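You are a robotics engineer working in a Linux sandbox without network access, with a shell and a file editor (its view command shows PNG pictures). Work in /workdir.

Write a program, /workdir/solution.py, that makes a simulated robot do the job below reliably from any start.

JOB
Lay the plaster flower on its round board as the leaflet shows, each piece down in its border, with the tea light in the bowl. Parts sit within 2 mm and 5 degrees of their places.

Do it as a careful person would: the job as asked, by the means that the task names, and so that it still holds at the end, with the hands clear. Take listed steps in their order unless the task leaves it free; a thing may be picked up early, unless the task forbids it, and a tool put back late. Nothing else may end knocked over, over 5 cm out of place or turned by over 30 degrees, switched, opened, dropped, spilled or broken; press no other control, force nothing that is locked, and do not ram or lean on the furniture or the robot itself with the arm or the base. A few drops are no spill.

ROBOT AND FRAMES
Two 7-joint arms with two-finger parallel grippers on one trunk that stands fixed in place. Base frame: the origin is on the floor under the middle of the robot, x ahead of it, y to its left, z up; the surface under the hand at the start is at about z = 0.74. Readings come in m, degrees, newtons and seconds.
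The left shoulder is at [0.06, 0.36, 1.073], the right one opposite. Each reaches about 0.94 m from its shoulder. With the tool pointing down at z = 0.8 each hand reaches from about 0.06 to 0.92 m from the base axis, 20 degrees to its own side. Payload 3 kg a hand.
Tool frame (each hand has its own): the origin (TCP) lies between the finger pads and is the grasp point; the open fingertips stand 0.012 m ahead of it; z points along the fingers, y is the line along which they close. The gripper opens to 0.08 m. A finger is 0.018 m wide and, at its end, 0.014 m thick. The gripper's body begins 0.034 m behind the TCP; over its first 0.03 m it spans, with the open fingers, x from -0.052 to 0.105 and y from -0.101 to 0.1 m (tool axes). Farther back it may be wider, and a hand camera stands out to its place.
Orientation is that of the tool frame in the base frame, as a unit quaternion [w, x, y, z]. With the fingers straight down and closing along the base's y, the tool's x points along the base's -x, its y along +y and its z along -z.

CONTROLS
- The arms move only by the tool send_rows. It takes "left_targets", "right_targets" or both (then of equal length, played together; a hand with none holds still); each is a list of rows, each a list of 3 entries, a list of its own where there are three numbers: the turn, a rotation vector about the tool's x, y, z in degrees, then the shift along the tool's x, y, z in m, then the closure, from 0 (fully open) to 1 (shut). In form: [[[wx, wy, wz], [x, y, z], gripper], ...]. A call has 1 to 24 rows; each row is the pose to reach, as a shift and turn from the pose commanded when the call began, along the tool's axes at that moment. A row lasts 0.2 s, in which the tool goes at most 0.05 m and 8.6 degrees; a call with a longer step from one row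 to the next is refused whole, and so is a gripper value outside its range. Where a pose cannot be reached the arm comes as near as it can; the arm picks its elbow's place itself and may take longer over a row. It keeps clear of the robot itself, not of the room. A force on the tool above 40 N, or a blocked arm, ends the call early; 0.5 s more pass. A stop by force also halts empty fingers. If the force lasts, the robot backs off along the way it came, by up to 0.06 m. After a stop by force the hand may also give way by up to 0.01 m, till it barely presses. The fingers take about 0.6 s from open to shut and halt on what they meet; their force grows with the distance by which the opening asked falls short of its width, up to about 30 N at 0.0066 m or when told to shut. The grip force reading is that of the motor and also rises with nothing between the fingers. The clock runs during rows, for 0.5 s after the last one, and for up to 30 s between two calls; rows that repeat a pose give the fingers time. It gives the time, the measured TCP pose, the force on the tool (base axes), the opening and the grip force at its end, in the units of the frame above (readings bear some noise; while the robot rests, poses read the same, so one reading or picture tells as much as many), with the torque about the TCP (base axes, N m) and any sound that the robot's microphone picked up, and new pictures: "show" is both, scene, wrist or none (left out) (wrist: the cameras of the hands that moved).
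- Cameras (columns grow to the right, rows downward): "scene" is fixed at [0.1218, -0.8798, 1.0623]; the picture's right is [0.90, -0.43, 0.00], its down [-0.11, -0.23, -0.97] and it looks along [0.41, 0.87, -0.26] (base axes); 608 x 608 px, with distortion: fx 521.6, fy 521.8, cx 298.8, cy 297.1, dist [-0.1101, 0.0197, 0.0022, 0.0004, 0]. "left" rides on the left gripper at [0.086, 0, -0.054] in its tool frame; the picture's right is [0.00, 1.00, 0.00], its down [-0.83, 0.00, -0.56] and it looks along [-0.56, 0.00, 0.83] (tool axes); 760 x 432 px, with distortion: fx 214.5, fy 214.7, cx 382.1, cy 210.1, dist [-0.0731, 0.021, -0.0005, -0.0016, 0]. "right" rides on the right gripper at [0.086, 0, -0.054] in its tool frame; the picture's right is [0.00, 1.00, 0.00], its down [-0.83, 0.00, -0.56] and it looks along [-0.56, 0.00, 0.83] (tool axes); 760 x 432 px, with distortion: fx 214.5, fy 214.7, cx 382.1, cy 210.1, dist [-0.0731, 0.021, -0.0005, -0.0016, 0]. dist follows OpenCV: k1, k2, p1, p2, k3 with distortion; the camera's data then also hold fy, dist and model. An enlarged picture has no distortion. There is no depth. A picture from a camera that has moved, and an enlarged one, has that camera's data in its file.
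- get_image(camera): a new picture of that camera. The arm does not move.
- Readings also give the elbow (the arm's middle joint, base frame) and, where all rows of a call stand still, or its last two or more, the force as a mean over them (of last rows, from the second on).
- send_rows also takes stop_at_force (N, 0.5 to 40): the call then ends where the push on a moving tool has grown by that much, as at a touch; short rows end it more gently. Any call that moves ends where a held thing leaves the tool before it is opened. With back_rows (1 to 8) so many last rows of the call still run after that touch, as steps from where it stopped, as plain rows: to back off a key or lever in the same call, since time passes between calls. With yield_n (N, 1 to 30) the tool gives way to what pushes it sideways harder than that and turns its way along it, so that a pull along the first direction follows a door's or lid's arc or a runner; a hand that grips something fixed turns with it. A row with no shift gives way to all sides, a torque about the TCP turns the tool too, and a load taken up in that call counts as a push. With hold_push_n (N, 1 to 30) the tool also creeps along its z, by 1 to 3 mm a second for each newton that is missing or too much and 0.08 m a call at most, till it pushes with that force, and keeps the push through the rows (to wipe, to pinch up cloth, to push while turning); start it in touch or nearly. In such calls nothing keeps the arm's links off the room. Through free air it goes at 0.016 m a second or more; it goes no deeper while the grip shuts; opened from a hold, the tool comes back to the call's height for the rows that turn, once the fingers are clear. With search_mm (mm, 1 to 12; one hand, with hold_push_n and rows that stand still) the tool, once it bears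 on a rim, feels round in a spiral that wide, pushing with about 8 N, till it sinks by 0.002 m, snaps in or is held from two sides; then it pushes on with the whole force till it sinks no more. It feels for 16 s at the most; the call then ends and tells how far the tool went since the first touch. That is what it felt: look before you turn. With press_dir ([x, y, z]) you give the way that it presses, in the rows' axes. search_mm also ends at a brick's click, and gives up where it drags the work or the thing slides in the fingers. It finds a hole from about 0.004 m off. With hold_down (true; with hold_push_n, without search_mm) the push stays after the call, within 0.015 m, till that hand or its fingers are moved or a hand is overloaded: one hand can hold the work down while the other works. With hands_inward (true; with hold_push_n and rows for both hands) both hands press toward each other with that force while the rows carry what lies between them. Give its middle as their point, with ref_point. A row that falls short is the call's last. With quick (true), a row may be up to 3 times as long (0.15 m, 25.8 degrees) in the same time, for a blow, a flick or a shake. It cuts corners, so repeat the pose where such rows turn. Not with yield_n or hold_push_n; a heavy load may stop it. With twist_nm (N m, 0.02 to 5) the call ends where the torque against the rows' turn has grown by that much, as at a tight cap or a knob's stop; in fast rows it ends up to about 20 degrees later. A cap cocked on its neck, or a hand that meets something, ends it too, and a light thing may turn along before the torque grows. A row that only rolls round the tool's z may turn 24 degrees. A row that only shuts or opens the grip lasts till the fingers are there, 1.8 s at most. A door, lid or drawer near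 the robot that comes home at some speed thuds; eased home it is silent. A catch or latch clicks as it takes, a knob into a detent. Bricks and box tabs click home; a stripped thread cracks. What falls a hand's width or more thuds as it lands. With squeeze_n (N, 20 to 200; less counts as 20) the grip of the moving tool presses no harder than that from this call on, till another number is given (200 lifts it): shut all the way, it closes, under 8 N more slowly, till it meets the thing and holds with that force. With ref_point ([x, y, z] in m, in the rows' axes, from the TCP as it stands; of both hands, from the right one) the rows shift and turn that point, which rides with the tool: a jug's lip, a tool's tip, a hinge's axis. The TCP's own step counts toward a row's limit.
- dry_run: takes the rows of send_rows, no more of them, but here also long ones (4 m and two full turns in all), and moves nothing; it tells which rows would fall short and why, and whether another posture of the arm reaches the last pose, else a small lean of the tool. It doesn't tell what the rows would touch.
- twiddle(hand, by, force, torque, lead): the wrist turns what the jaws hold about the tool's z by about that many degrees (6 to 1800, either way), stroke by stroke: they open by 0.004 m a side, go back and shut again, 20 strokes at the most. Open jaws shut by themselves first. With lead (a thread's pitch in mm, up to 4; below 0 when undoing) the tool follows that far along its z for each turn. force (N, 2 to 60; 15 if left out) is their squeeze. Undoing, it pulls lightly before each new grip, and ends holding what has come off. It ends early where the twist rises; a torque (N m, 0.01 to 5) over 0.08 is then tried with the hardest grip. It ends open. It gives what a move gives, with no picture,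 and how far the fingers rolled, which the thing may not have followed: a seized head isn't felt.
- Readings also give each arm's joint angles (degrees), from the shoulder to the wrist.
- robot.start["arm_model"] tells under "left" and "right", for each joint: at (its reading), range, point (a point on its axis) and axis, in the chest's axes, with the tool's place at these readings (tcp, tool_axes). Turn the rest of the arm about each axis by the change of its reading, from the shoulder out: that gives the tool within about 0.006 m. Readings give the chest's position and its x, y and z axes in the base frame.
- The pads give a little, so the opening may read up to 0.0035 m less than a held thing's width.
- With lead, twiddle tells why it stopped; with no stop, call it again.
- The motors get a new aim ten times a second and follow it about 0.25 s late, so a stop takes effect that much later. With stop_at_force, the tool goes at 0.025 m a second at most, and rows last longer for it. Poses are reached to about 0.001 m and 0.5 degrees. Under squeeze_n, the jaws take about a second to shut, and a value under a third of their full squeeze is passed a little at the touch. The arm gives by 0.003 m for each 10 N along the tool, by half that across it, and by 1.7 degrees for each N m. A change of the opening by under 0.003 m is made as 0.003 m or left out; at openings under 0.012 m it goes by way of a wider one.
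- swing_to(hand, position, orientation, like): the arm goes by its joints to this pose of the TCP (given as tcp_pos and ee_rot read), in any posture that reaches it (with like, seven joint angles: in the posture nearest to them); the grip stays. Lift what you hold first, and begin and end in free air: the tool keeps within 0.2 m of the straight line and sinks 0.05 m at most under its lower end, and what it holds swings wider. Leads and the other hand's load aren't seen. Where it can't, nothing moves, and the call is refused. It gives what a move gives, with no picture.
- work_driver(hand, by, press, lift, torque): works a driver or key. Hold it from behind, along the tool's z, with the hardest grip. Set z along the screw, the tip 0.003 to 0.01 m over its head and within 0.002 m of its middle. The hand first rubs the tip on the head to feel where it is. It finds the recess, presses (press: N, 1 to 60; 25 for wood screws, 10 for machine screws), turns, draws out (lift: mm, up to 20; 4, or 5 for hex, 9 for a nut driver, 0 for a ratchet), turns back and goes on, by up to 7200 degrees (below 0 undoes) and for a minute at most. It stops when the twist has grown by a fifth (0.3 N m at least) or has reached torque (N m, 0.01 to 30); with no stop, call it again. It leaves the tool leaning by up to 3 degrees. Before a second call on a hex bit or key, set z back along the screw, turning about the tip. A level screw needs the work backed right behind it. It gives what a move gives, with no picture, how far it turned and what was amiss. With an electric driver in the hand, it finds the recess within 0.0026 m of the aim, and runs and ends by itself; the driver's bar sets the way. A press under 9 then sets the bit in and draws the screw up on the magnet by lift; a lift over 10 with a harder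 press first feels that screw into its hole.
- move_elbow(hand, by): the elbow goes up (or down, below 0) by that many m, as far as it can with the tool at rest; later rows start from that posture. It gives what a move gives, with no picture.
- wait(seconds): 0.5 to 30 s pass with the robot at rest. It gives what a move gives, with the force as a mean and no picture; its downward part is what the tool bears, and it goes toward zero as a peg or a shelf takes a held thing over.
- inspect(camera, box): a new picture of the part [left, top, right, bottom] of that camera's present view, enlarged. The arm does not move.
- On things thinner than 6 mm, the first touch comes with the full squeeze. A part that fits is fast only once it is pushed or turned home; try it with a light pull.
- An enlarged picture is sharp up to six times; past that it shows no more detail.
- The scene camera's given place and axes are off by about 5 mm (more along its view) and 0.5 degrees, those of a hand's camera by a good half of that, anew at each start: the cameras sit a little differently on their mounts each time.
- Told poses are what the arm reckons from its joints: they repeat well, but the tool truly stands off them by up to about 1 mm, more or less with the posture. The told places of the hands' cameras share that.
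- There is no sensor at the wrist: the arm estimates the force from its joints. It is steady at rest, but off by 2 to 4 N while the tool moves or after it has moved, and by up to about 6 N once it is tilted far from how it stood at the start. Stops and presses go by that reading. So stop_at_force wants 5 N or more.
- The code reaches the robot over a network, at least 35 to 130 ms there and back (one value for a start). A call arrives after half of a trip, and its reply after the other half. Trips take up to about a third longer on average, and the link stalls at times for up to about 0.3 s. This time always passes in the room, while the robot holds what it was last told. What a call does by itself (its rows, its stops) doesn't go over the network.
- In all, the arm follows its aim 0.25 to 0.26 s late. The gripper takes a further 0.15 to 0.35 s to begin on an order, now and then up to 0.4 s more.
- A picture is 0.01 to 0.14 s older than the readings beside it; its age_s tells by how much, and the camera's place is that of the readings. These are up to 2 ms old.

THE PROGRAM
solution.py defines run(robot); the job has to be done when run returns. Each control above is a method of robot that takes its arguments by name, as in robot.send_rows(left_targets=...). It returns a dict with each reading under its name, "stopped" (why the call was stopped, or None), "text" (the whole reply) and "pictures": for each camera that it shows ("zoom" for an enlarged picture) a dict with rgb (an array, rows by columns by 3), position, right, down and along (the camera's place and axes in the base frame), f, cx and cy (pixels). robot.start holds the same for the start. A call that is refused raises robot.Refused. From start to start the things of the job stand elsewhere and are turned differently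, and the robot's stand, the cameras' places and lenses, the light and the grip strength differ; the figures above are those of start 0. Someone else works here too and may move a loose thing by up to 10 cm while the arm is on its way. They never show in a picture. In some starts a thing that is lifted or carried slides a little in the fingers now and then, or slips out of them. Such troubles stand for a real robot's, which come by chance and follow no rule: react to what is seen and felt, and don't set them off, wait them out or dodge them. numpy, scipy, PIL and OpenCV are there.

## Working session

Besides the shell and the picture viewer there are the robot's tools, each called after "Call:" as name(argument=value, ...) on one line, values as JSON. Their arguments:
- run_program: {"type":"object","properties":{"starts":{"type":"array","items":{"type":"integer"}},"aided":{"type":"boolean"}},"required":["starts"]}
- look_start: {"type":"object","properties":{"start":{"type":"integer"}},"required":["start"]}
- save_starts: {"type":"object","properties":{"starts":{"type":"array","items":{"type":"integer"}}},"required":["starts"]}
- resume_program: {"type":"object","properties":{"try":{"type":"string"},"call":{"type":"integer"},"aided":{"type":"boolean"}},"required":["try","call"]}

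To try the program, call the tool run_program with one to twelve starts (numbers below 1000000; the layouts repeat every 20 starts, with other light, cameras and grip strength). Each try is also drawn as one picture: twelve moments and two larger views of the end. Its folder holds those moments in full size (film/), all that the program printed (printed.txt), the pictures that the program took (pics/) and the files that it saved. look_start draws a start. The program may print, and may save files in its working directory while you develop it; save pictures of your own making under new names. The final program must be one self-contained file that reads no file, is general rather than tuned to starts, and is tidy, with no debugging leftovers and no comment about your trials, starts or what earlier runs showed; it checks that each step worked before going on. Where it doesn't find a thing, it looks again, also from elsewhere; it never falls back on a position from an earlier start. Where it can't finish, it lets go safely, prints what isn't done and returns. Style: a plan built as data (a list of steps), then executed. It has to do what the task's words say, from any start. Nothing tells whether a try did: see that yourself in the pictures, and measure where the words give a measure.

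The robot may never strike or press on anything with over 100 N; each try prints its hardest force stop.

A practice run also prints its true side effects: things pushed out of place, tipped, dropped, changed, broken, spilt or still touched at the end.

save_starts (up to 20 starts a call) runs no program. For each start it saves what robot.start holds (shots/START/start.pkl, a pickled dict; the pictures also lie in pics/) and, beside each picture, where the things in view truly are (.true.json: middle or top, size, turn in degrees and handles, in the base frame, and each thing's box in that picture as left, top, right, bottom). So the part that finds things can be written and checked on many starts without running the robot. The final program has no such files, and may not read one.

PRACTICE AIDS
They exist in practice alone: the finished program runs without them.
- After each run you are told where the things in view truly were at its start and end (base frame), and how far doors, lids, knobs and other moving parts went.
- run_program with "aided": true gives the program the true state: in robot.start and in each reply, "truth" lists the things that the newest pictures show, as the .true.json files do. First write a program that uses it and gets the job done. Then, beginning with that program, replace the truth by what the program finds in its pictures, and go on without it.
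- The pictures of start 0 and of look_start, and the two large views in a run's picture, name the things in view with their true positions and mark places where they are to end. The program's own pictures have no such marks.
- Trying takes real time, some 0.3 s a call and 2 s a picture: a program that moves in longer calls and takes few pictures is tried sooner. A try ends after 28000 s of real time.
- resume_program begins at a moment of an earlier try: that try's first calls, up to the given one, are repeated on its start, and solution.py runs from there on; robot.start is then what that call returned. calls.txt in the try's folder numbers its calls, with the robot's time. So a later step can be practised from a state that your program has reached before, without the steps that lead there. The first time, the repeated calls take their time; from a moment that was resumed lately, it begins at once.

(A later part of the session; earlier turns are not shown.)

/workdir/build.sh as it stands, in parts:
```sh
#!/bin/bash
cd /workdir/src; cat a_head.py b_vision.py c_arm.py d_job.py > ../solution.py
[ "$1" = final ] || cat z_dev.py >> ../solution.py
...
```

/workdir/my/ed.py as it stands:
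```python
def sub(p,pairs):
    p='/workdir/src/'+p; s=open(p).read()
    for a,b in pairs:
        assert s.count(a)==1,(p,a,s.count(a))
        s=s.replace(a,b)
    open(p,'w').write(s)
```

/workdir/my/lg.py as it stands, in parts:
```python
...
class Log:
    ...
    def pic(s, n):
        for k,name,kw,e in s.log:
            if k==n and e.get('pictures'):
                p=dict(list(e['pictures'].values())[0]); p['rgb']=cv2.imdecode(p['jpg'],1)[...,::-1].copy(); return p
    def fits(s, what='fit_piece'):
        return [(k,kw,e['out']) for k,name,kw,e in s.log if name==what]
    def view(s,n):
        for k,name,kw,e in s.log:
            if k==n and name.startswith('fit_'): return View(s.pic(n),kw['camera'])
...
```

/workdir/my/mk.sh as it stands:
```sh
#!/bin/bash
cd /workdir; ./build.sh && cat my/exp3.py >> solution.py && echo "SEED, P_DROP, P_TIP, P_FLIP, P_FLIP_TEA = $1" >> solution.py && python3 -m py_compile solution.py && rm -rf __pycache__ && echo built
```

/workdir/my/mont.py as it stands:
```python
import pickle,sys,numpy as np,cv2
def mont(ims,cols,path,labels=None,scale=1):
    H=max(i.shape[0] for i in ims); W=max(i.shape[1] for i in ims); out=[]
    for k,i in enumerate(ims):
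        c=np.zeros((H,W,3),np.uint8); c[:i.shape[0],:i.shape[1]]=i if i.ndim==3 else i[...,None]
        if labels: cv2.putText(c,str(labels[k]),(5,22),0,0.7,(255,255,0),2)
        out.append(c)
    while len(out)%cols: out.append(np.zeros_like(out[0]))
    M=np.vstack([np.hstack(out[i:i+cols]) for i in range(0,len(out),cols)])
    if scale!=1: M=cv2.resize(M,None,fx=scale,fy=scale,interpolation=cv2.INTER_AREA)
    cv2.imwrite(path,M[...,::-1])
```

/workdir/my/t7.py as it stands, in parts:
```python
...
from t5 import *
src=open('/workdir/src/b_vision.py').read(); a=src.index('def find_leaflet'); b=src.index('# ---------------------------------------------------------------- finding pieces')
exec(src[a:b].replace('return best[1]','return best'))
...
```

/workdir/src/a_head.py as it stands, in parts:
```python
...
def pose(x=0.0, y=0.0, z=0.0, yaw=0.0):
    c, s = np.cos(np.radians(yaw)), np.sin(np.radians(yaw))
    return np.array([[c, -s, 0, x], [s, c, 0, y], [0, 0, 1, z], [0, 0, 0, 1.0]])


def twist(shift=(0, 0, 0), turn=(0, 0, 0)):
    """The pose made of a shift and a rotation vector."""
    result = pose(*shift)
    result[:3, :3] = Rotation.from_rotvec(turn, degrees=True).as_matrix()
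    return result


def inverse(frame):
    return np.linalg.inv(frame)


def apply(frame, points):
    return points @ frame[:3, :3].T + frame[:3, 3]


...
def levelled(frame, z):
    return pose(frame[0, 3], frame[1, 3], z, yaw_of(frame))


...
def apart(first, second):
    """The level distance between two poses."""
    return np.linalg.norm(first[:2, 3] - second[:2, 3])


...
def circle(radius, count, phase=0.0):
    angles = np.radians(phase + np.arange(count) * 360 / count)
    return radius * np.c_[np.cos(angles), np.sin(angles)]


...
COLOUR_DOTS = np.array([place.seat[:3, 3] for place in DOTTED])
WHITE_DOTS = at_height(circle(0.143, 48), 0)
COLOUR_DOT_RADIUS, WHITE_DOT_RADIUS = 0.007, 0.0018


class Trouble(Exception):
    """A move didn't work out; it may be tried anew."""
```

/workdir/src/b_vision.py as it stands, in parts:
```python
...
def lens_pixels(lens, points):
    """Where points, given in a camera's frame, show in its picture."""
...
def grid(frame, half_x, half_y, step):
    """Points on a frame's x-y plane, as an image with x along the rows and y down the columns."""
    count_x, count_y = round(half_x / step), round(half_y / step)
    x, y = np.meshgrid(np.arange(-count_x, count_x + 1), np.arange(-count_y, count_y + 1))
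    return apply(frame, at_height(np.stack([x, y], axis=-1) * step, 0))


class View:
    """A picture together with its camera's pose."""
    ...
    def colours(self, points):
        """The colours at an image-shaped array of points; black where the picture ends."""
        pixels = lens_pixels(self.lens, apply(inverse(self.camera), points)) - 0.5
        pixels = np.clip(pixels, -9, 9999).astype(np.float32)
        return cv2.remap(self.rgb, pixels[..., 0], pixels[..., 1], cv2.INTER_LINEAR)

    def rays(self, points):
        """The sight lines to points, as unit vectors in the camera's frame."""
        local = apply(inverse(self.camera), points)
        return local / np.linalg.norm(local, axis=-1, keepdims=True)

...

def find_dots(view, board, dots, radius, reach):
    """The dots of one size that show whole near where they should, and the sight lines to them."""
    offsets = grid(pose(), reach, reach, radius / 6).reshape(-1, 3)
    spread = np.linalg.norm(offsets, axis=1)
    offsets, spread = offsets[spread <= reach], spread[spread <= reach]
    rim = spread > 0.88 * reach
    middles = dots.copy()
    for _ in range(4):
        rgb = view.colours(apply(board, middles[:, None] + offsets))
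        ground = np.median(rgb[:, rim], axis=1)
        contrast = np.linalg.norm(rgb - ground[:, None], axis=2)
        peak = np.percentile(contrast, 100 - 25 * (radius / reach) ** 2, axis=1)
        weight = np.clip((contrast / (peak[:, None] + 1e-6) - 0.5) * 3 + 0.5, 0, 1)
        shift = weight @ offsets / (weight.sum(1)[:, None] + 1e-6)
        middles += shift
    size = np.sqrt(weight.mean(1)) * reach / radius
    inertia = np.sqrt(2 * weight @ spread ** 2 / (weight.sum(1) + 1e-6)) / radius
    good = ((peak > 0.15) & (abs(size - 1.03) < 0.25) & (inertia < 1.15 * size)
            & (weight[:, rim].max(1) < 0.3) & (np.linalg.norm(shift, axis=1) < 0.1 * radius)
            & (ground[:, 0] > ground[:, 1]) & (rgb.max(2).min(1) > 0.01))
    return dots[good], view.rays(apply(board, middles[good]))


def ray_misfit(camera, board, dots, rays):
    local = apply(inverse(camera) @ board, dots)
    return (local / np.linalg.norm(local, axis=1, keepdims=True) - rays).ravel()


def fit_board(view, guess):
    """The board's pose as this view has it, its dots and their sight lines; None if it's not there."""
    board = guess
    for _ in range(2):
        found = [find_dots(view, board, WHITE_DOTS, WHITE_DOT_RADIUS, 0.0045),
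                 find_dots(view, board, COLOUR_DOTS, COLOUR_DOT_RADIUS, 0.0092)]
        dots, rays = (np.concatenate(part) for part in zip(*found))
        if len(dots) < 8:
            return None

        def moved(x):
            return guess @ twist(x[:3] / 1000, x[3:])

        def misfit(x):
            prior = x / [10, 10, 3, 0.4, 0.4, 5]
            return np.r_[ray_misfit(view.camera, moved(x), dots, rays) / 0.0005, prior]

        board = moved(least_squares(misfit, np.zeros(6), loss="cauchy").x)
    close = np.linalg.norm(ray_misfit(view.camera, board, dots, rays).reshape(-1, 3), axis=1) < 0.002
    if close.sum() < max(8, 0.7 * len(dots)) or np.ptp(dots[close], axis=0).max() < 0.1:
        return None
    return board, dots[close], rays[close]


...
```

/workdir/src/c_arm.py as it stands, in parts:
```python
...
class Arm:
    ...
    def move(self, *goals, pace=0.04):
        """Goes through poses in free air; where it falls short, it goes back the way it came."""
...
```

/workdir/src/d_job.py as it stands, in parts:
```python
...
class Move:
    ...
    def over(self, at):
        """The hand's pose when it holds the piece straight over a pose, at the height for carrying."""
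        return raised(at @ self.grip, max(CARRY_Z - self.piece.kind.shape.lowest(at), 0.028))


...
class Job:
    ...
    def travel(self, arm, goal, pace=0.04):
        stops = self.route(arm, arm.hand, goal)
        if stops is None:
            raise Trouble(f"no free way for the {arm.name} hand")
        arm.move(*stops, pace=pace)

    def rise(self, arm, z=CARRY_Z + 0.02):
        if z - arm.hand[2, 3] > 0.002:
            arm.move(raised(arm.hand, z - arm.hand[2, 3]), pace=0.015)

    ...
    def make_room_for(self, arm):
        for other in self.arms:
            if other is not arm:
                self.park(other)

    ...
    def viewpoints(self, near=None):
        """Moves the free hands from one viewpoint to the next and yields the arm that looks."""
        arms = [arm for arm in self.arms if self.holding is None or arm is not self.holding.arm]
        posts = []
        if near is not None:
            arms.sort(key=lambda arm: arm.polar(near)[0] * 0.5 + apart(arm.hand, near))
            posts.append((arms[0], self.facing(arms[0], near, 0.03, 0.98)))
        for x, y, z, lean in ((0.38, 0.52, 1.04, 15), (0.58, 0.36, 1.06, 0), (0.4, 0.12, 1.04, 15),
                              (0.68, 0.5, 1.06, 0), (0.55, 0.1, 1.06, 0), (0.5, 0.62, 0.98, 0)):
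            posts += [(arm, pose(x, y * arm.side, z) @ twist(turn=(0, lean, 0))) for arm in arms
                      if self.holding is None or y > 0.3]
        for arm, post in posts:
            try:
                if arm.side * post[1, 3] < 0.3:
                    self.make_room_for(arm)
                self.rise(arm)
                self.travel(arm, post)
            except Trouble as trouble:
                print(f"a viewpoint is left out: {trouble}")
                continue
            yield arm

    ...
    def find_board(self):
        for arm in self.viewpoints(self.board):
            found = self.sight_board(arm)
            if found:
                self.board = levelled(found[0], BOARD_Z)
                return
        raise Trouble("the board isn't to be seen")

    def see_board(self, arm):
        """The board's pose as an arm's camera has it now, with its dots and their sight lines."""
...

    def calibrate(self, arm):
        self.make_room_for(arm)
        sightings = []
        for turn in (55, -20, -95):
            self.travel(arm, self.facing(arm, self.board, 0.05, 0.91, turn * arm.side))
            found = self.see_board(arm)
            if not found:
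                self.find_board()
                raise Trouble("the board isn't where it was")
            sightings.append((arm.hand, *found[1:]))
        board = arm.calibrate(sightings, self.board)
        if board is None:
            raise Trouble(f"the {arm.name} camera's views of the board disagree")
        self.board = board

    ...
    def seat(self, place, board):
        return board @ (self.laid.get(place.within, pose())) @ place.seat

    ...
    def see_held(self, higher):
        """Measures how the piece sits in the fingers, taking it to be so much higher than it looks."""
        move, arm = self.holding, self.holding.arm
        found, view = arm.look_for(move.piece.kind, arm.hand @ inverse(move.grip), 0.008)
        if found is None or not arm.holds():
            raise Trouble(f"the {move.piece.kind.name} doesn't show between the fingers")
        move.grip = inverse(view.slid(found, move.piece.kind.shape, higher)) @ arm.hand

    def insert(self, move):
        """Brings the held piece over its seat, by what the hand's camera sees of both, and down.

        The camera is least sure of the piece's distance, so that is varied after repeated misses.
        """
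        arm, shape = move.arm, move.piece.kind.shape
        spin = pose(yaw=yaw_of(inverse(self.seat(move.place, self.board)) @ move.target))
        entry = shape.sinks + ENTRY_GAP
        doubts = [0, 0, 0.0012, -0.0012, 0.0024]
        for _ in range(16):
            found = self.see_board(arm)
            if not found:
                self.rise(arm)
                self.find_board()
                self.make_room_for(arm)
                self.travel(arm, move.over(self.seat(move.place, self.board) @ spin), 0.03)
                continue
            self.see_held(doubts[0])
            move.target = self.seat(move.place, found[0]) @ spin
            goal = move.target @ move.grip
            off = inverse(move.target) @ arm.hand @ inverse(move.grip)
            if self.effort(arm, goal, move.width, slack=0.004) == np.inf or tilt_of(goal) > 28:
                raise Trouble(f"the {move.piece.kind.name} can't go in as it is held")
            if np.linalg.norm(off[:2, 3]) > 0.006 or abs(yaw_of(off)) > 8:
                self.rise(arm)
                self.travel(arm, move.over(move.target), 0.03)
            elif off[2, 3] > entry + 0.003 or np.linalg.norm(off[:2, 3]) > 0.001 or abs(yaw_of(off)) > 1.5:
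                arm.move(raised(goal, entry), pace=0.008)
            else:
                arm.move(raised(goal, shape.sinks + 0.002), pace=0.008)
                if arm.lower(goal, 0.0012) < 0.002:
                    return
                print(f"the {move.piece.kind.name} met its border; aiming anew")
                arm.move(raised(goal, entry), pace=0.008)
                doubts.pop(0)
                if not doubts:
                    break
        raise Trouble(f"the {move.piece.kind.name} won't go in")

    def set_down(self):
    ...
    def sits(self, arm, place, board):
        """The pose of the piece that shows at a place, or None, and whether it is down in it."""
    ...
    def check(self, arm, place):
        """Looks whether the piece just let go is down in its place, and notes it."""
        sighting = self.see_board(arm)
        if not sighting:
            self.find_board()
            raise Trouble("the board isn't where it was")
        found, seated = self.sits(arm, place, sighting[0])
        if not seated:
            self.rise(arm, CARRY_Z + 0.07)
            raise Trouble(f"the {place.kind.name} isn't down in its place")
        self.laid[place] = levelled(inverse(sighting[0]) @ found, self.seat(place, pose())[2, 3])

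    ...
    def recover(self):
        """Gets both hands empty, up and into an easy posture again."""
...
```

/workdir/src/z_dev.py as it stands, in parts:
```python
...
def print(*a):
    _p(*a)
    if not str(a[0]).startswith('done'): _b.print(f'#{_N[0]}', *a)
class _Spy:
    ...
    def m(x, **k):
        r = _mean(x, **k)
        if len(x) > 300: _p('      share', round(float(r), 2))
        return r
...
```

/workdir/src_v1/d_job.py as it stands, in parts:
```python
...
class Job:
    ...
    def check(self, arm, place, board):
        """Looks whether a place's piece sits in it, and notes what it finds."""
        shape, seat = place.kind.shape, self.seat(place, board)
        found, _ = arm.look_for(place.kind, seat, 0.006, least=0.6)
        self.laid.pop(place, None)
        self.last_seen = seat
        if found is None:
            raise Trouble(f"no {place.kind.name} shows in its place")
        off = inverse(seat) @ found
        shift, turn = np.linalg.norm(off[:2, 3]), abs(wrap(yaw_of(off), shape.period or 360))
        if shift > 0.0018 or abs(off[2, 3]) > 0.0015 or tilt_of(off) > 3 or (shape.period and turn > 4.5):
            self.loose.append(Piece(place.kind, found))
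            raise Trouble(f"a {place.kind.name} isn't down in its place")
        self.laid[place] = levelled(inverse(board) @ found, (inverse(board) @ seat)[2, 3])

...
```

```bash
cd /workdir && for r in runs/01[0357]_*; do echo -n "$(basename $r): "; grep -o "see_board: .*" $r/dev.txt | sed 's/.*n=//; s/see_board: None/0/' | sort -n | head -6 | tr '\n' ' '; echo; done; cat > /tmp/b.py <<'EOF'
import sys; sys.path.insert(0,'/workdir/my')
from lg import *
L=Log('017_start40'); ims=[];lab=[]
for k,kw,o in L.fits('fit_board'):
    if k in (510,513):
        v=View(L.pic(k),kw['camera']); b=kw['guess']; im=(v.rgb*255).astype(np.uint8).copy()
        f=[find_dots(v,b,WHITE_DOTS,WHITE_DOT_RADIUS,0.0045),find_dots(v,b,COLOUR_DOTS,COLOUR_DOT_RADIUS,0.0092)]
        print(k,[len(x[0]) for x in f],im.shape, o is not None)
        for x,y in lens_pixels(v.lens,apply(inverse(v.camera)@b,WHITE_DOTS)): cv2.circle(im,(int(x),int(y)),9,(255,0,0),1)
        for x,y in lens_pixels(v.lens,apply(inverse(v.camera)@b,f[0][0])): cv2.circle(im,(int(x),int(y)),9,(0,255,0),2)
        ims.append(im);lab.append(k)
h=max(i.shape[0] for i in ims); w=max(i.shape[1] for i in ims)
mont([np.pad(i,((0,h-i.shape[0]),(0,w-i.shape[1]),(0,0))) for i in ims],2,'/workdir/my/m.png',lab)
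EOF
python3 /tmp/b.py
```

```text
010_start28: 10 11 14 16 16 17 
010_start30: 0 9 11 13 14 14 
010_start34: 10 10 15 15 16 17 
010_start35: 9 12 14 15 16 16 
010_start38: 9 10 14 14 15 16 
010_start39: 10 14 14 16 16 17 
010_start57: 10 11 14 15 16 16 
013_start40: 0 0 9 9 10 12 
013_start41: 9 11 12 14 14 15 
013_start42: 13 14 15 16 18 19 
013_start43: 9 11 14 16 16 16 
013_start44: 11 16 16 18 18 20 
013_start45: 10 13 15 17 17 17 
013_start46: 0 0 8 8 8 11 
013_start48: 0 0 0 0 8 10 
015_start20: 8 9 13 15 16 16 
015_start22: 9 15 15 16 16 17 
015_start25: 10 13 15 15 16 16 
015_start40: 0 8 9 9 12 12 
017_start25: 9 12 14 15 15 16 
017_start40: 0 0 0 0 0 0 
510 [13, 1] (434, 760, 3) True
513 [2, 1] (434, 760, 3) False
```

View /workdir/my/m.png

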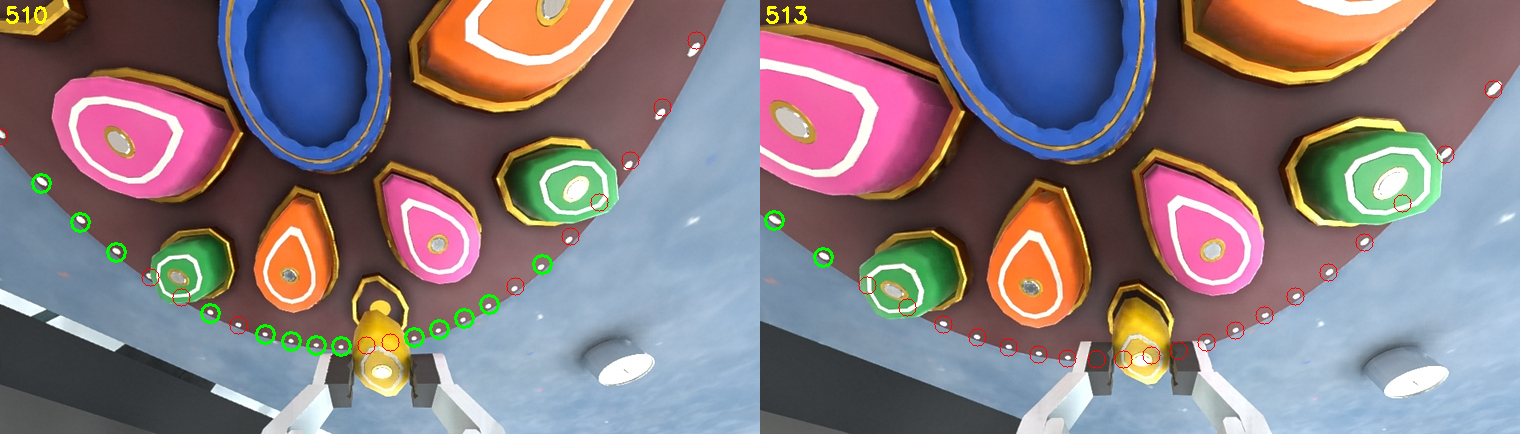

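```bash
cd /workdir && cat > /tmp/b2.py <<'EOF'
import sys; sys.path.insert(0,'/workdir/my')
from lg import *
src=open('/workdir/src/b_vision.py').read()
f=src[src.index('def find_dots'):src.index('def ray_misfit')].replace('def find_dots','def fd').replace("    return dots[good], view.rays(apply(board, middles[good]))","    return locals()")
exec(f)
L=Log('017_start40')
for k,kw,o in L.fits('fit_board'):
    if k in (513,):
        v=View(L.pic(k),kw['camera']); b=kw['guess']; d=fd(v,b,WHITE_DOTS,WHITE_DOT_RADIUS,0.0045); ims=[];lab=[]
        for i in range(48):
            if d['rgb'][i].max(1).min()>0.01:
                print(i,d['good'][i],'peak %.2f size %.2f inertia/size %.2f rim %.2f shift %.2f r-g %.2f'%(d['peak'][i],d['size'][i],d['inertia'][i]/d['size'][i],d['weight'][i,d['rim']].max(),np.linalg.norm(d['shift'][i])/0.0018,d['ground'][i,0]-d['ground'][i,1]),'off',(d['middles'][i]-WHITE_DOTS[i])[:2]*1000, 'radial %.2f'%((np.linalg.norm(d['middles'][i])-0.143)*1000))
                ims.append((v.colours(grid(b@pose(*WHITE_DOTS[i]),0.007,0.007,0.0001))*255).astype(np.uint8)); lab.append(i)
mont(ims,11,'/workdir/my/m.png',lab)
EOF
python3 /tmp/b2.py
```

```text
5 True peak 1.09 size 1.03 inertia/size 1.01 rim 0.00 shift 0.00 r-g 0.12 off [-0.4  -0.56] radial -0.66
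6 True peak 1.10 size 1.06 inertia/size 1.01 rim 0.02 shift 0.00 r-g 0.12 off [-0.38 -0.62] radial -0.70
7 False peak 0.86 size 1.25 inertia/size 1.68 rim 1.00 shift 0.05 r-g -0.26 off [-0.65  0.36] radial -0.10
8 False peak 0.93 size 1.42 inertia/size 1.49 rim 1.00 shift 0.06 r-g -0.41 off [-0.36  1.28] radial 0.93
9 False peak 1.09 size 1.13 inertia/size 1.30 rim 0.31 shift 0.01 r-g 0.12 off [-0.02 -0.26] radial -0.24
10 False peak 1.10 size 1.11 inertia/size 1.37 rim 0.39 shift 0.00 r-g 0.14 off [ 0.17 -0.12] radial -0.07
11 False peak 1.08 size 1.22 inertia/size 1.53 rim 0.47 shift 0.04 r-g 0.13 off [0.12 0.58] radial 0.59
12 False peak 1.07 size 1.09 inertia/size 1.19 rim 0.27 shift 0.01 r-g 0.12 off [ 0.03 -0.35] radial -0.35
13 False peak 1.05 size 1.20 inertia/size 1.46 rim 0.45 shift 0.02 r-g 0.12 off [-0.04  0.32] radial 0.32
14 False peak 1.11 size 1.43 inertia/size 1.88 rim 1.00 shift 1.44 r-g 0.03 off [ 7.18 -0.91] radial -2.57
15 False peak 0.44 size 1.89 inertia/size 1.37 rim 1.00 shift 0.14 r-g 0.08 off [ 1.98 -0.03] radial -0.77
16 False peak 0.49 size 1.80 inertia/size 1.50 rim 1.00 shift 0.16 r-g 0.02 off [1.15 2.75] radial 1.83
17 False peak 0.28 size 1.80 inertia/size 1.52 rim 1.00 shift 0.29 r-g 0.08 off [6.47 3.64] radial -0.86
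18 False peak 0.60 size 1.63 inertia/size 1.65 rim 1.00 shift 0.44 r-g 0.05 off [1.28 1.06] radial -0.14
19 False peak 0.87 size 1.29 inertia/size 1.67 rim 0.60 shift 0.14 r-g 0.14 off [-1.27  0.71] radial 1.44
20 False peak 0.86 size 1.23 inertia/size 1.60 rim 0.49 shift 0.10 r-g 0.14 off [-1.09  0.35] radial 1.12
21 False peak 0.85 size 1.14 inertia/size 1.53 rim 0.44 shift 0.05 r-g 0.13 off [-0.84 -0.1 ] radial 0.74
22 False peak 0.83 size 1.02 inertia/size 1.21 rim 0.28 shift 0.00 r-g 0.13 off [-0.27 -0.38] radial 0.16
23 False peak 0.88 size 1.21 inertia/size 1.71 rim 0.53 shift 0.13 r-g 0.14 off [-1.49 -0.09] radial 1.46
24 False peak 0.64 size 1.43 inertia/size 1.47 rim 1.00 shift 0.02 r-g -0.36 off [-1.16  1.36] radial 1.17
25 False peak 0.70 size 1.35 inertia/size 1.46 rim 1.00 shift 0.21 r-g -0.11 off [ 0.79 -0.1 ] radial -0.77
26 False peak 0.91 size 1.21 inertia/size 1.72 rim 0.51 shift 0.15 r-g 0.14 off [-1.41 -0.83] radial 1.58
```

View /workdir/my/m.png

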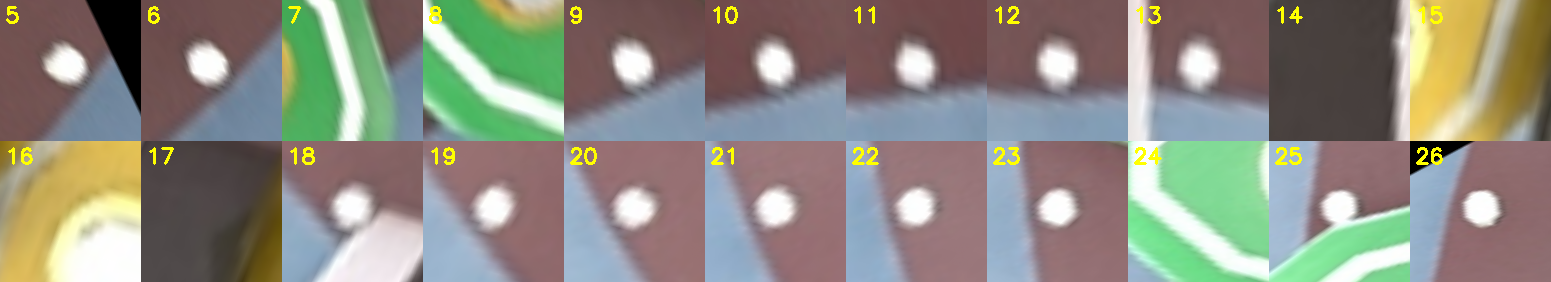

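```bash
cd /workdir && cat > /tmp/b3.py <<'EOF'
import sys,os; sys.path.insert(0,'/workdir/my')
import lg
from lg import *
src=open('/workdir/src/b_vision.py').read()
f=src[src.index('def find_dots'):src.index('def ray_misfit')]
old=lg.find_dots
g=dict(vars(lg)); exec(f.replace("contrast = np.linalg.norm(rgb - ground[:, None], axis=2)","rise = rgb - ground[:, None]; contrast = rise.min(2) if radius == WHITE_DOT_RADIUS else np.linalg.norm(rise, axis=2)"),g); new=g['find_dots']
def st(v,guess):
    o=lg.fit_board(v,guess)
    if not o: return 0,np.nan,None
    return len(o[1]),np.sqrt(np.mean(ray_misfit(v.camera,o[0],o[1],o[2])**2))*1000,o[0]
for run in ('010_start30','010_start35','010_start38','013_start40','013_start42','013_start43','013_start46','013_start48','017_start40'):
    L=Log(run); R=[]
    for k,kw,o in L.fits('fit_board')[-34:]:
        v=View(L.pic(k),kw['camera'])
        lg.find_dots=old; a=st(v,kw['guess']); lg.find_dots=new; b=st(v,kw['guess'])
        R.append((a[0],b[0],a[1],b[1],apart(a[2],b[2])*1000 if a[0] and b[0] else np.nan))
    R=np.array(R); print(run,'old',np.sort(R[:,0])[:6].astype(int),'new',np.sort(R[:,1])[:6].astype(int),'median n',np.median(R[:,:2],axis=0),'rms mrad',np.nanmedian(R[:,2:4],axis=0),'shift mm med/max %.2f %.2f'%(np.nanmedian(R[:,4]),np.nanmax(R[:,4])),flush=True)
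EOF
python3 /tmp/b3.py
```

```text
010_start30 old [ 0  9 11 13 13 14] new [11 11 11 14 15 15] median n [20.5 21. ] rms mrad [0.21 0.22] shift mm med/max 0.00 0.04
010_start35 old [ 9 11 14 15 16 16] new [11 14 14 16 17 18] median n [21. 22.] rms mrad [0.21 0.21] shift mm med/max 0.01 0.08
010_start38 old [ 9 10 14 14 15 16] new [10 10 14 16 16 17] median n [22.  22.5] rms mrad [0.22 0.23] shift mm med/max 0.00 0.03
013_start40 old [ 0  0  9  9  9 12] new [10 10 10 14 14 14] median n [17.5 18.5] rms mrad [0.21 0.21] shift mm med/max 0.01 0.11
013_start42 old [13 14 15 16 18 19] new [14 15 16 19 20 20] median n [25. 26.] rms mrad [0.2 0.2] shift mm med/max 0.00 0.02
013_start43 old [ 9 11 14 16 16 16] new [10 11 16 17 17 17] median n [26.5 27. ] rms mrad [0.26 0.25] shift mm med/max 0.00 0.04
013_start46 old [ 0  0  0  8  8 11] new [10 10 10 10 14 16] median n [20. 22.] rms mrad [0.21 0.23] shift mm med/max 0.01 0.23
013_start48 old [ 0  0  0  0  8 10] new [10 10 11 11 11 11] median n [21. 22.] rms mrad [0.19 0.2 ] shift mm med/max 0.01 0.16
017_start40 old [0 0 0 0 0 0] new [10 10 11 11 13 13] median n [16.  19.5] rms mrad [0.2  0.21] shift mm med/max 0.01 0.35
```

```bash
cd /workdir && cat > /tmp/e6.py <<'EOF'
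import sys; sys.path.insert(0,'/workdir/my')
from ed import sub
sub('b_vision.py',[
('''        contrast = np.linalg.norm(rgb - ground[:, None], axis=2)
''','''        rise = rgb - ground[:, None]
        contrast = rise.min(2) if white else np.linalg.norm(rise, axis=2)
'''),
('''def find_dots(view, board, dots, radius, reach):
    """The dots of one size that show whole near where they should, and the sight lines to them."""
''','''def find_dots(view, board, white):
    """The white or coloured dots that show whole near where they should, and the sight lines to them."""
    dots, radius, reach = (WHITE_DOTS, 0.0018, 0.0045) if white else (COLOUR_DOTS, 0.007, 0.0092)
'''),
('''        found = [find_dots(view, board, WHITE_DOTS, WHITE_DOT_RADIUS, 0.0045),
                 find_dots(view, board, COLOUR_DOTS, COLOUR_DOT_RADIUS, 0.0092)]
''','''        found = [find_dots(view, board, white) for white in (True, False)]
'''),
('if len(dots) < 8:','if len(dots) < 7:'),
('close.sum() < max(8, 0.7','close.sum() < max(7, 0.7'),
])
sub('a_head.py',[('COLOUR_DOT_RADIUS, WHITE_DOT_RADIUS = 0.007, 0.0018\n','')])
sub('d_job.py',[
('''        """Moves the free hands from one viewpoint to the next and yields the arm that looks."""
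        arms = [arm for arm in self.arms if self.holding is None or arm is not self.holding.arm]
        posts = []
''','''        """Moves the hands from one viewpoint to the next and yields the arm that looks."""
        arms, posts = list(self.arms), []
'''),
('''            posts += [(arm, pose(x, y * arm.side, z) @ twist(turn=(0, lean, 0))) for arm in arms
                      if self.holding is None or y > 0.3]
''','''            posts += [(arm, pose(x, y * arm.side, z) @ twist(turn=(0, lean, 0))) for arm in arms]
'''),
('''    def calibrate(self, arm):
''','''    def need_board(self, arm):
        """Like see_board; but if the board doesn't show, the hands are freed to look for it."""
        found = self.see_board(arm)
        if not found:
            self.recover()
            self.find_board()
            raise Trouble("the board isn't where it was")
        return found

    def calibrate(self, arm):
'''),
('''            found = self.see_board(arm)
            if not found:
                self.find_board()
                raise Trouble("the board isn't where it was")
            sightings.append((arm.hand, *found[1:]))
''','''            sightings.append((arm.hand, *self.need_board(arm)[1:]))
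'''),
('''        for _ in range(16):
            found = self.see_board(arm)
            if not found:
                self.rise(arm)
                self.find_board()
                self.make_room_for(arm)
                self.travel(arm, move.over(self.seat(move.place, self.board) @ spin), 0.03)
                continue
            self.see_held(doubts[0])
            move.target = self.seat(move.place, found[0]) @ spin
''','''        sighting = self.need_board(arm)
        for _ in range(16):
            self.see_held(doubts[0])
            move.target = self.seat(move.place, sighting[0]) @ spin
'''),
('''                if not doubts:
                    break
''','''                if not doubts:
                    break
            sighting = self.see_board(arm) or sighting
'''),
('''        sighting = self.see_board(arm)
        if not sighting:
            self.find_board()
            raise Trouble("the board isn't where it was")
        found, seated = self.sits(arm, place, sighting[0])
''','''        board = self.need_board(arm)[0]
        found, seated = self.sits(arm, place, board)
'''),
('levelled(inverse(sighting[0]) @ found,','levelled(inverse(board) @ found,'),
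])
EOF
python3 /tmp/e6.py && my/mk.sh "0, 0.8, 0, 0, 0"
```

```text
built
```

Call:
run_program(starts=[20,23,26,28])

```text
start 20: the program ran to its end; ended at 1142 s after 686 calls; force stops 0; side effects: none; picture: runs/018_start20/film.png
truly, at the start (base frame, m): flower board middle [0.541, -0.016, 0.749], turned -93.0 degrees; pink plaster petal middle [0.469, 0.254, 0.749], turned -9.0 degrees; orange plaster petal middle [0.689, -0.3, 0.749], turned 77.0 degrees; pink plaster petal middle [0.582, 0.348, 0.749], turned 80.0 degrees; orange plaster petal middle [0.424, -0.293, 0.749], turned -168.0 degrees; pink plaster petal middle [0.671, 0.23, 0.749], turned 142.0 degrees; orange plaster petal middle [0.392, -0.387, 0.749], turned 83.0 degrees; green plaster leaf middle [0.349, -0.17, 0.749], turned 109.0 degrees; yellow plaster leaf middle [0.347, 0.206, 0.749], turned 80.0 degrees; green plaster leaf middle [0.484, -0.377, 0.749], turned -82.0 degrees; yellow plaster leaf middle [0.591, 0.219, 0.749], turned 29.0 degrees; green plaster leaf middle [0.66, -0.385, 0.749], turned 17.0 degrees; yellow plaster leaf middle [0.445, 0.348, 0.749], turned -166.0 degrees; lamp bowl middle [0.713, 0.443, 0.751], turned 150.0 degrees; tea light middle [0.58, -0.29, 0.749], turned 2.0 degrees; leaflet middle [0.845, 0.037, 0.873], turned -93.0 degrees
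truly, at the end (base frame, m): flower board middle [0.54, -0.016, 0.749], turned -93.0 degrees; pink plaster petal middle [0.537, -0.087, 0.761], turned -92.0 degrees; orange plaster petal middle [0.599, -0.055, 0.761], turned -32.0 degrees; pink plaster petal middle [0.602, 0.017, 0.761], turned 27.0 degrees; orange plaster petal middle [0.477, -0.049, 0.761], turned -153.0 degrees; pink plaster petal middle [0.481, 0.022, 0.761], turned 147.0 degrees; orange plaster petal middle [0.543, 0.055, 0.761], turned 87.0 degrees; green plaster leaf middle [0.599, 0.076, 0.761], turned 57.0 degrees; yellow plaster leaf middle [0.489, 0.081, 0.761], turned 117.0 degrees; green plaster leaf middle [0.591, -0.114, 0.761], turned -63.0 degrees; yellow plaster leaf middle [0.481, -0.108, 0.761], turned 57.0 degrees; green plaster leaf middle [0.429, -0.01, 0.761], turned -2.0 degrees; yellow plaster leaf middle [0.649, -0.021, 0.761], turned 178.0 degrees; lamp bowl middle [0.539, -0.016, 0.763], turned 75.0 degrees; tea light middle [0.539, -0.016, 0.775], turned 20.0 degrees
#64 DROP lamp bowl at r=39
#65 trouble: forced drop
#98 DROP pink petal at r=105
#99 trouble: forced drop
#131 trouble: the pink petal isn't where it was
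#170 the pink petal met its border; aiming anew
#195 DROP orange petal at r=158
#196 trouble: forced drop
#214 one orange petal lies askew
#219 trouble: the right arm was stopped: stopped in row 6 (right hand): the held thing left the tool; the commanded pose is now the measured one
#237 one orange petal lies askew
#317 DROP green leaf at r=98
#318 trouble: forced drop
#337 one green leaf lies askew
#422 DROP yellow leaf at r=88
#423 trouble: forced drop
#441 one yellow leaf lies askew
#527 DROP tea light at r=153
#528 trouble: forced drop
#572 trouble: the tea light stands upside down
#637 one tea light lies askew
#686 the flower is laid

start 23: the program ran to its end; ended at 740 s after 492 calls; force stops 0; side effects: none; picture: runs/018_start23/film.png
truly, at the start (base frame, m): flower board middle [0.538, 0.067, 0.749], turned 85.0 degrees; pink plaster petal middle [0.372, 0.285, 0.749], turned 2.0 degrees; orange plaster petal middle [0.702, -0.278, 0.749], turned -101.0 degrees; pink plaster petal middle [0.531, 0.39, 0.749], turned -72.0 degrees; orange plaster petal middle [0.48, -0.142, 0.749], turned 166.0 degrees; pink plaster petal middle [0.572, 0.302, 0.749], turned -37.0 degrees; orange plaster petal middle [0.551, -0.254, 0.749], turned -5.0 degrees; green plaster leaf middle [0.337, -0.024, 0.749], turned -96.0 degrees; yellow plaster leaf middle [0.595, 0.45, 0.749], turned -101.0 degrees; green plaster leaf middle [0.445, -0.28, 0.749], turned 121.0 degrees; yellow plaster leaf middle [0.413, 0.383, 0.749], turned 119.0 degrees; green plaster leaf middle [0.707, -0.165, 0.749], turned -149.0 degrees; yellow plaster leaf middle [0.53, 0.523, 0.749], turned 1.0 degrees; lamp bowl middle [0.704, 0.298, 0.751], turned 30.0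 degrees; tea light middle [0.621, -0.404, 0.749], turned 72.0 degrees
truly, at the end (base frame, m): flower board middle [0.538, 0.067, 0.749], turned 85.0 degrees; pink plaster petal middle [0.545, 0.137, 0.761], turned 85.0 degrees; orange plaster petal middle [0.531, -0.003, 0.761], turned -95.0 degrees; pink plaster petal middle [0.474, 0.037, 0.761], turned -155.0 degrees; orange plaster petal middle [0.48, 0.107, 0.761], turned 145.0 degrees; pink plaster petal middle [0.595, 0.026, 0.761], turned -35.0 degrees; orange plaster petal middle [0.603, 0.096, 0.761], turned 25.0 degrees; green plaster leaf middle [0.492, 0.167, 0.761], turned -65.0 degrees; yellow plaster leaf middle [0.595, 0.45, 0.749], turned -101.0 degrees; green plaster leaf middle [0.648, 0.057, 0.761], turned 175.0 degrees; yellow plaster leaf middle [0.413, 0.383, 0.749], turned 119.0 degrees; green plaster leaf middle [0.475, -0.023, 0.761], turned -125.0 degrees; yellow plaster leaf middle [0.651, 0.115, 0.766], turned -82.0 degrees; lamp bowl middle [0.537, 0.068, 0.763], turned 9.0 degrees; tea light middle [0.621, -0.404, 0.749], turned 72.0 degrees
#63 DROP lamp bowl at r=42
#64 trouble: forced drop
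#101 DROP pink petal at r=70
#102 trouble: forced drop
#177 DROP orange petal at r=156
#178 trouble: forced drop
#196 one orange petal lies askew
#278 DROP green leaf at r=98
#279 trouble: forced drop
#297 one green leaf lies askew
#382 DROP yellow leaf at r=88
#383 trouble: forced drop
#401 one yellow leaf lies askew
#401 trouble: no hand can get at the yellow leaf
#416 one yellow leaf lies askew
#416 trouble: no hand can get at the yellow leaf
#431 one yellow leaf lies askew
#431 trouble: no hand can get at the yellow leaf
#446 one yellow leaf lies askew
#446 trouble: no hand can get at the yellow leaf
#461 one yellow leaf lies askew
#461 trouble: no hand can get at the yellow leaf
#476 one yellow leaf lies askew
#476 trouble: no hand can get at the yellow leaf
#491 one yellow leaf lies askew
#491 trouble: no hand can get at the yellow leaf
#492 not done: lay the yellow leaves; put the tea light in the bowl

start 26: the program ran to its end; ended at 1418 s after 808 calls; force stops 0; side effects: none; picture: runs/018_start26/film.png
truly, at the start (base frame, m): flower board middle [0.457, -0.106, 0.749], turned -92.0 degrees; pink plaster petal middle [0.364, 0.144, 0.749], turned -64.0 degrees; orange plaster petal middle [0.493, -0.326, 0.749], turned -150.0 degrees; pink plaster petal middle [0.613, 0.142, 0.749], turned 92.0 degrees; orange plaster petal middle [0.401, -0.366, 0.749], turned -1.0 degrees; pink plaster petal middle [0.445, 0.16, 0.749], turned 93.0 degrees; orange plaster petal middle [0.492, -0.504, 0.749], turned -86.0 degrees; green plaster leaf middle [0.681, -0.372, 0.749], turned -168.0 degrees; yellow plaster leaf middle [0.532, 0.18, 0.749], turned 22.0 degrees; green plaster leaf middle [0.321, -0.407, 0.749], turned -43.0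 degrees; yellow plaster leaf middle [0.487, 0.265, 0.749], turned -107.0 degrees; green plaster leaf middle [0.578, -0.329, 0.749], turned 89.0 degrees; yellow plaster leaf middle [0.668, 0.236, 0.749], turned 54.0 degrees; lamp bowl middle [0.388, 0.378, 0.751], turned -86.0 degrees; tea light middle [0.6, -0.451, 0.749], turned -2.0 degrees; leaflet middle [0.777, -0.111, 0.873], turned -82.0 degrees
truly, at the end (base frame, m): flower board middle [0.457, -0.106, 0.749], turned -92.0 degrees; pink plaster petal middle [0.456, -0.177, 0.761], turned -92.0 degrees; orange plaster petal middle [0.394, -0.139, 0.761], turned -152.0 degrees; pink plaster petal middle [0.52, -0.073, 0.761], turned 28.0 degrees; orange plaster petal middle [0.459, -0.036, 0.761], turned 88.0 degrees; pink plaster petal middle [0.397, -0.069, 0.761], turned 148.0 degrees; orange plaster petal middle [0.517, -0.143, 0.761], turned -32.0 degrees; green plaster leaf middle [0.515, -0.012, 0.761], turned -122.0 degrees; yellow plaster leaf middle [0.567, -0.109, 0.761], turned -2.0 degrees; green plaster leaf middle [0.347, -0.102, 0.761], turned -2.0 degrees; yellow plaster leaf middle [0.4, -0.199, 0.761], turned -122.0 degrees; green plaster leaf middle [0.51, -0.203, 0.761], turned 118.0 degrees; yellow plaster leaf middle [0.405, -0.009, 0.761], turned -62.0 degrees; lamp bowl middle [0.457, -0.106, 0.763], turned -141.0 degrees; tea light middle [0.56, -0.427, 0.759], turned -29.0 degrees
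#60 trouble: the left arm was stopped: stopped in row 20 (left hand): the held thing left the tool; the commanded pose is now the measured one
#95 DROP pink petal at r=15
#96 trouble: forced drop
#173 DROP orange petal at r=155
#174 trouble: forced drop
#192 one orange petal lies askew
#273 DROP green leaf at r=128
#274 trouble: forced drop
#348 DROP yellow leaf at r=131
#349 trouble: forced drop
#428 DROP tea light at r=159
#429 trouble: forced drop
#440 trouble: the tea light stands upside down
#500 trouble: no tea light is to be seen
#551 trouble: no tea light is to be seen
#602 trouble: no tea light is to be seen
#654 trouble: no tea light is to be seen
#705 trouble: no tea light is to be seen
#756 trouble: no tea light is to be seen
#806 trouble: no tea light is to be seen
#808 not done: put the tea light in the bowl

start 28: the program ran to its end; ended at 1287 s after 805 calls; force stops 0; side effects: none; picture: runs/018_start28/film.png
truly, at the start (base frame, m): flower board middle [0.525, -0.05, 0.749], turned -90.0 degrees; pink plaster petal middle [0.425, 0.145, 0.749], turned 23.0 degrees; orange plaster petal middle [0.616, -0.308, 0.749], turned 35.0 degrees; pink plaster petal middle [0.371, 0.354, 0.749], turned 9.0 degrees; orange plaster petal middle [0.395, -0.309, 0.749], turned -31.0 degrees; pink plaster petal middle [0.516, 0.158, 0.749], turned -34.0 degrees; orange plaster petal middle [0.397, -0.235, 0.749], turned -170.0 degrees; green plaster leaf middle [0.54, -0.277, 0.749], turned 178.0 degrees; yellow plaster leaf middle [0.502, 0.415, 0.749], turned -115.0 degrees; green plaster leaf middle [0.399, -0.383, 0.749], turned -30.0 degrees; yellow plaster leaf middle [0.582, 0.243, 0.749], turned 123.0 degrees; green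 plaster leaf middle [0.508, -0.5, 0.749], turned -132.0 degrees; yellow plaster leaf middle [0.515, 0.333, 0.749], turned -15.0 degrees; lamp bowl middle [0.602, 0.323, 0.751], turned 114.0 degrees; tea light middle [0.723, -0.419, 0.749], turned 159.0 degrees; leaflet middle [0.818, 0.015, 0.873], turned -95.0 degrees
truly, at the end (base frame, m): flower board middle [0.525, -0.05, 0.749], turned -90.0 degrees; pink plaster petal middle [0.463, -0.014, 0.761], turned 150.0 degrees; orange plaster petal middle [0.525, 0.02, 0.761], turned 90.0 degrees; pink plaster petal middle [0.586, -0.015, 0.761], turned 30.0 degrees; orange plaster petal middle [0.586, -0.086, 0.761], turned -30.0 degrees; pink plaster petal middle [0.525, -0.121, 0.761], turned -90.0 degrees; orange plaster petal middle [0.464, -0.086, 0.761], turned -150.0 degrees; green plaster leaf middle [0.58, 0.045, 0.761], turned -120.0 degrees; yellow plaster leaf middle [0.634, -0.05, 0.761], turned -180.0 degrees; green plaster leaf middle [0.414, -0.05, 0.761], turned 0.0 degrees; yellow plaster leaf middle [0.471, -0.146, 0.761], turned 60.0 degrees; green plaster leaf middle [0.58, -0.146, 0.761], turned -60.0 degrees; yellow plaster leaf middle [0.47, 0.046, 0.761], turned -60.0 degrees; lamp bowl middle [0.525, -0.05, 0.763], turned 94.0 degrees; tea light middle [0.524, -0.05, 0.775], turned 34.0 degrees
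#56 trouble: the lamp bowl isn't where it was
#69 DROP lamp bowl at r=34
#70 trouble: forced drop
#103 DROP pink petal at r=20
#104 trouble: forced drop
#182 DROP orange petal at r=158
#183 trouble: forced drop
#201 one orange petal lies askew
#281 DROP green leaf at r=106
#282 trouble: forced drop
#357 DROP yellow leaf at r=138
#358 trouble: forced drop
#435 DROP tea light at r=156
#436 trouble: forced drop
#485 one tea light lies askew
#491 trouble: the fingers didn't close on the tea light as they should
#519 one tea light lies askew
#541 trouble: the fingers didn't close on the tea light as they should
#570 one tea light lies askew
#626 trouble: the fingers didn't close on the tea light as they should
#661 trouble: the tea light stands upside down
#717 trouble: the tea light stands upside down
#756 one tea light lies askew
#805 the flower is laid
```

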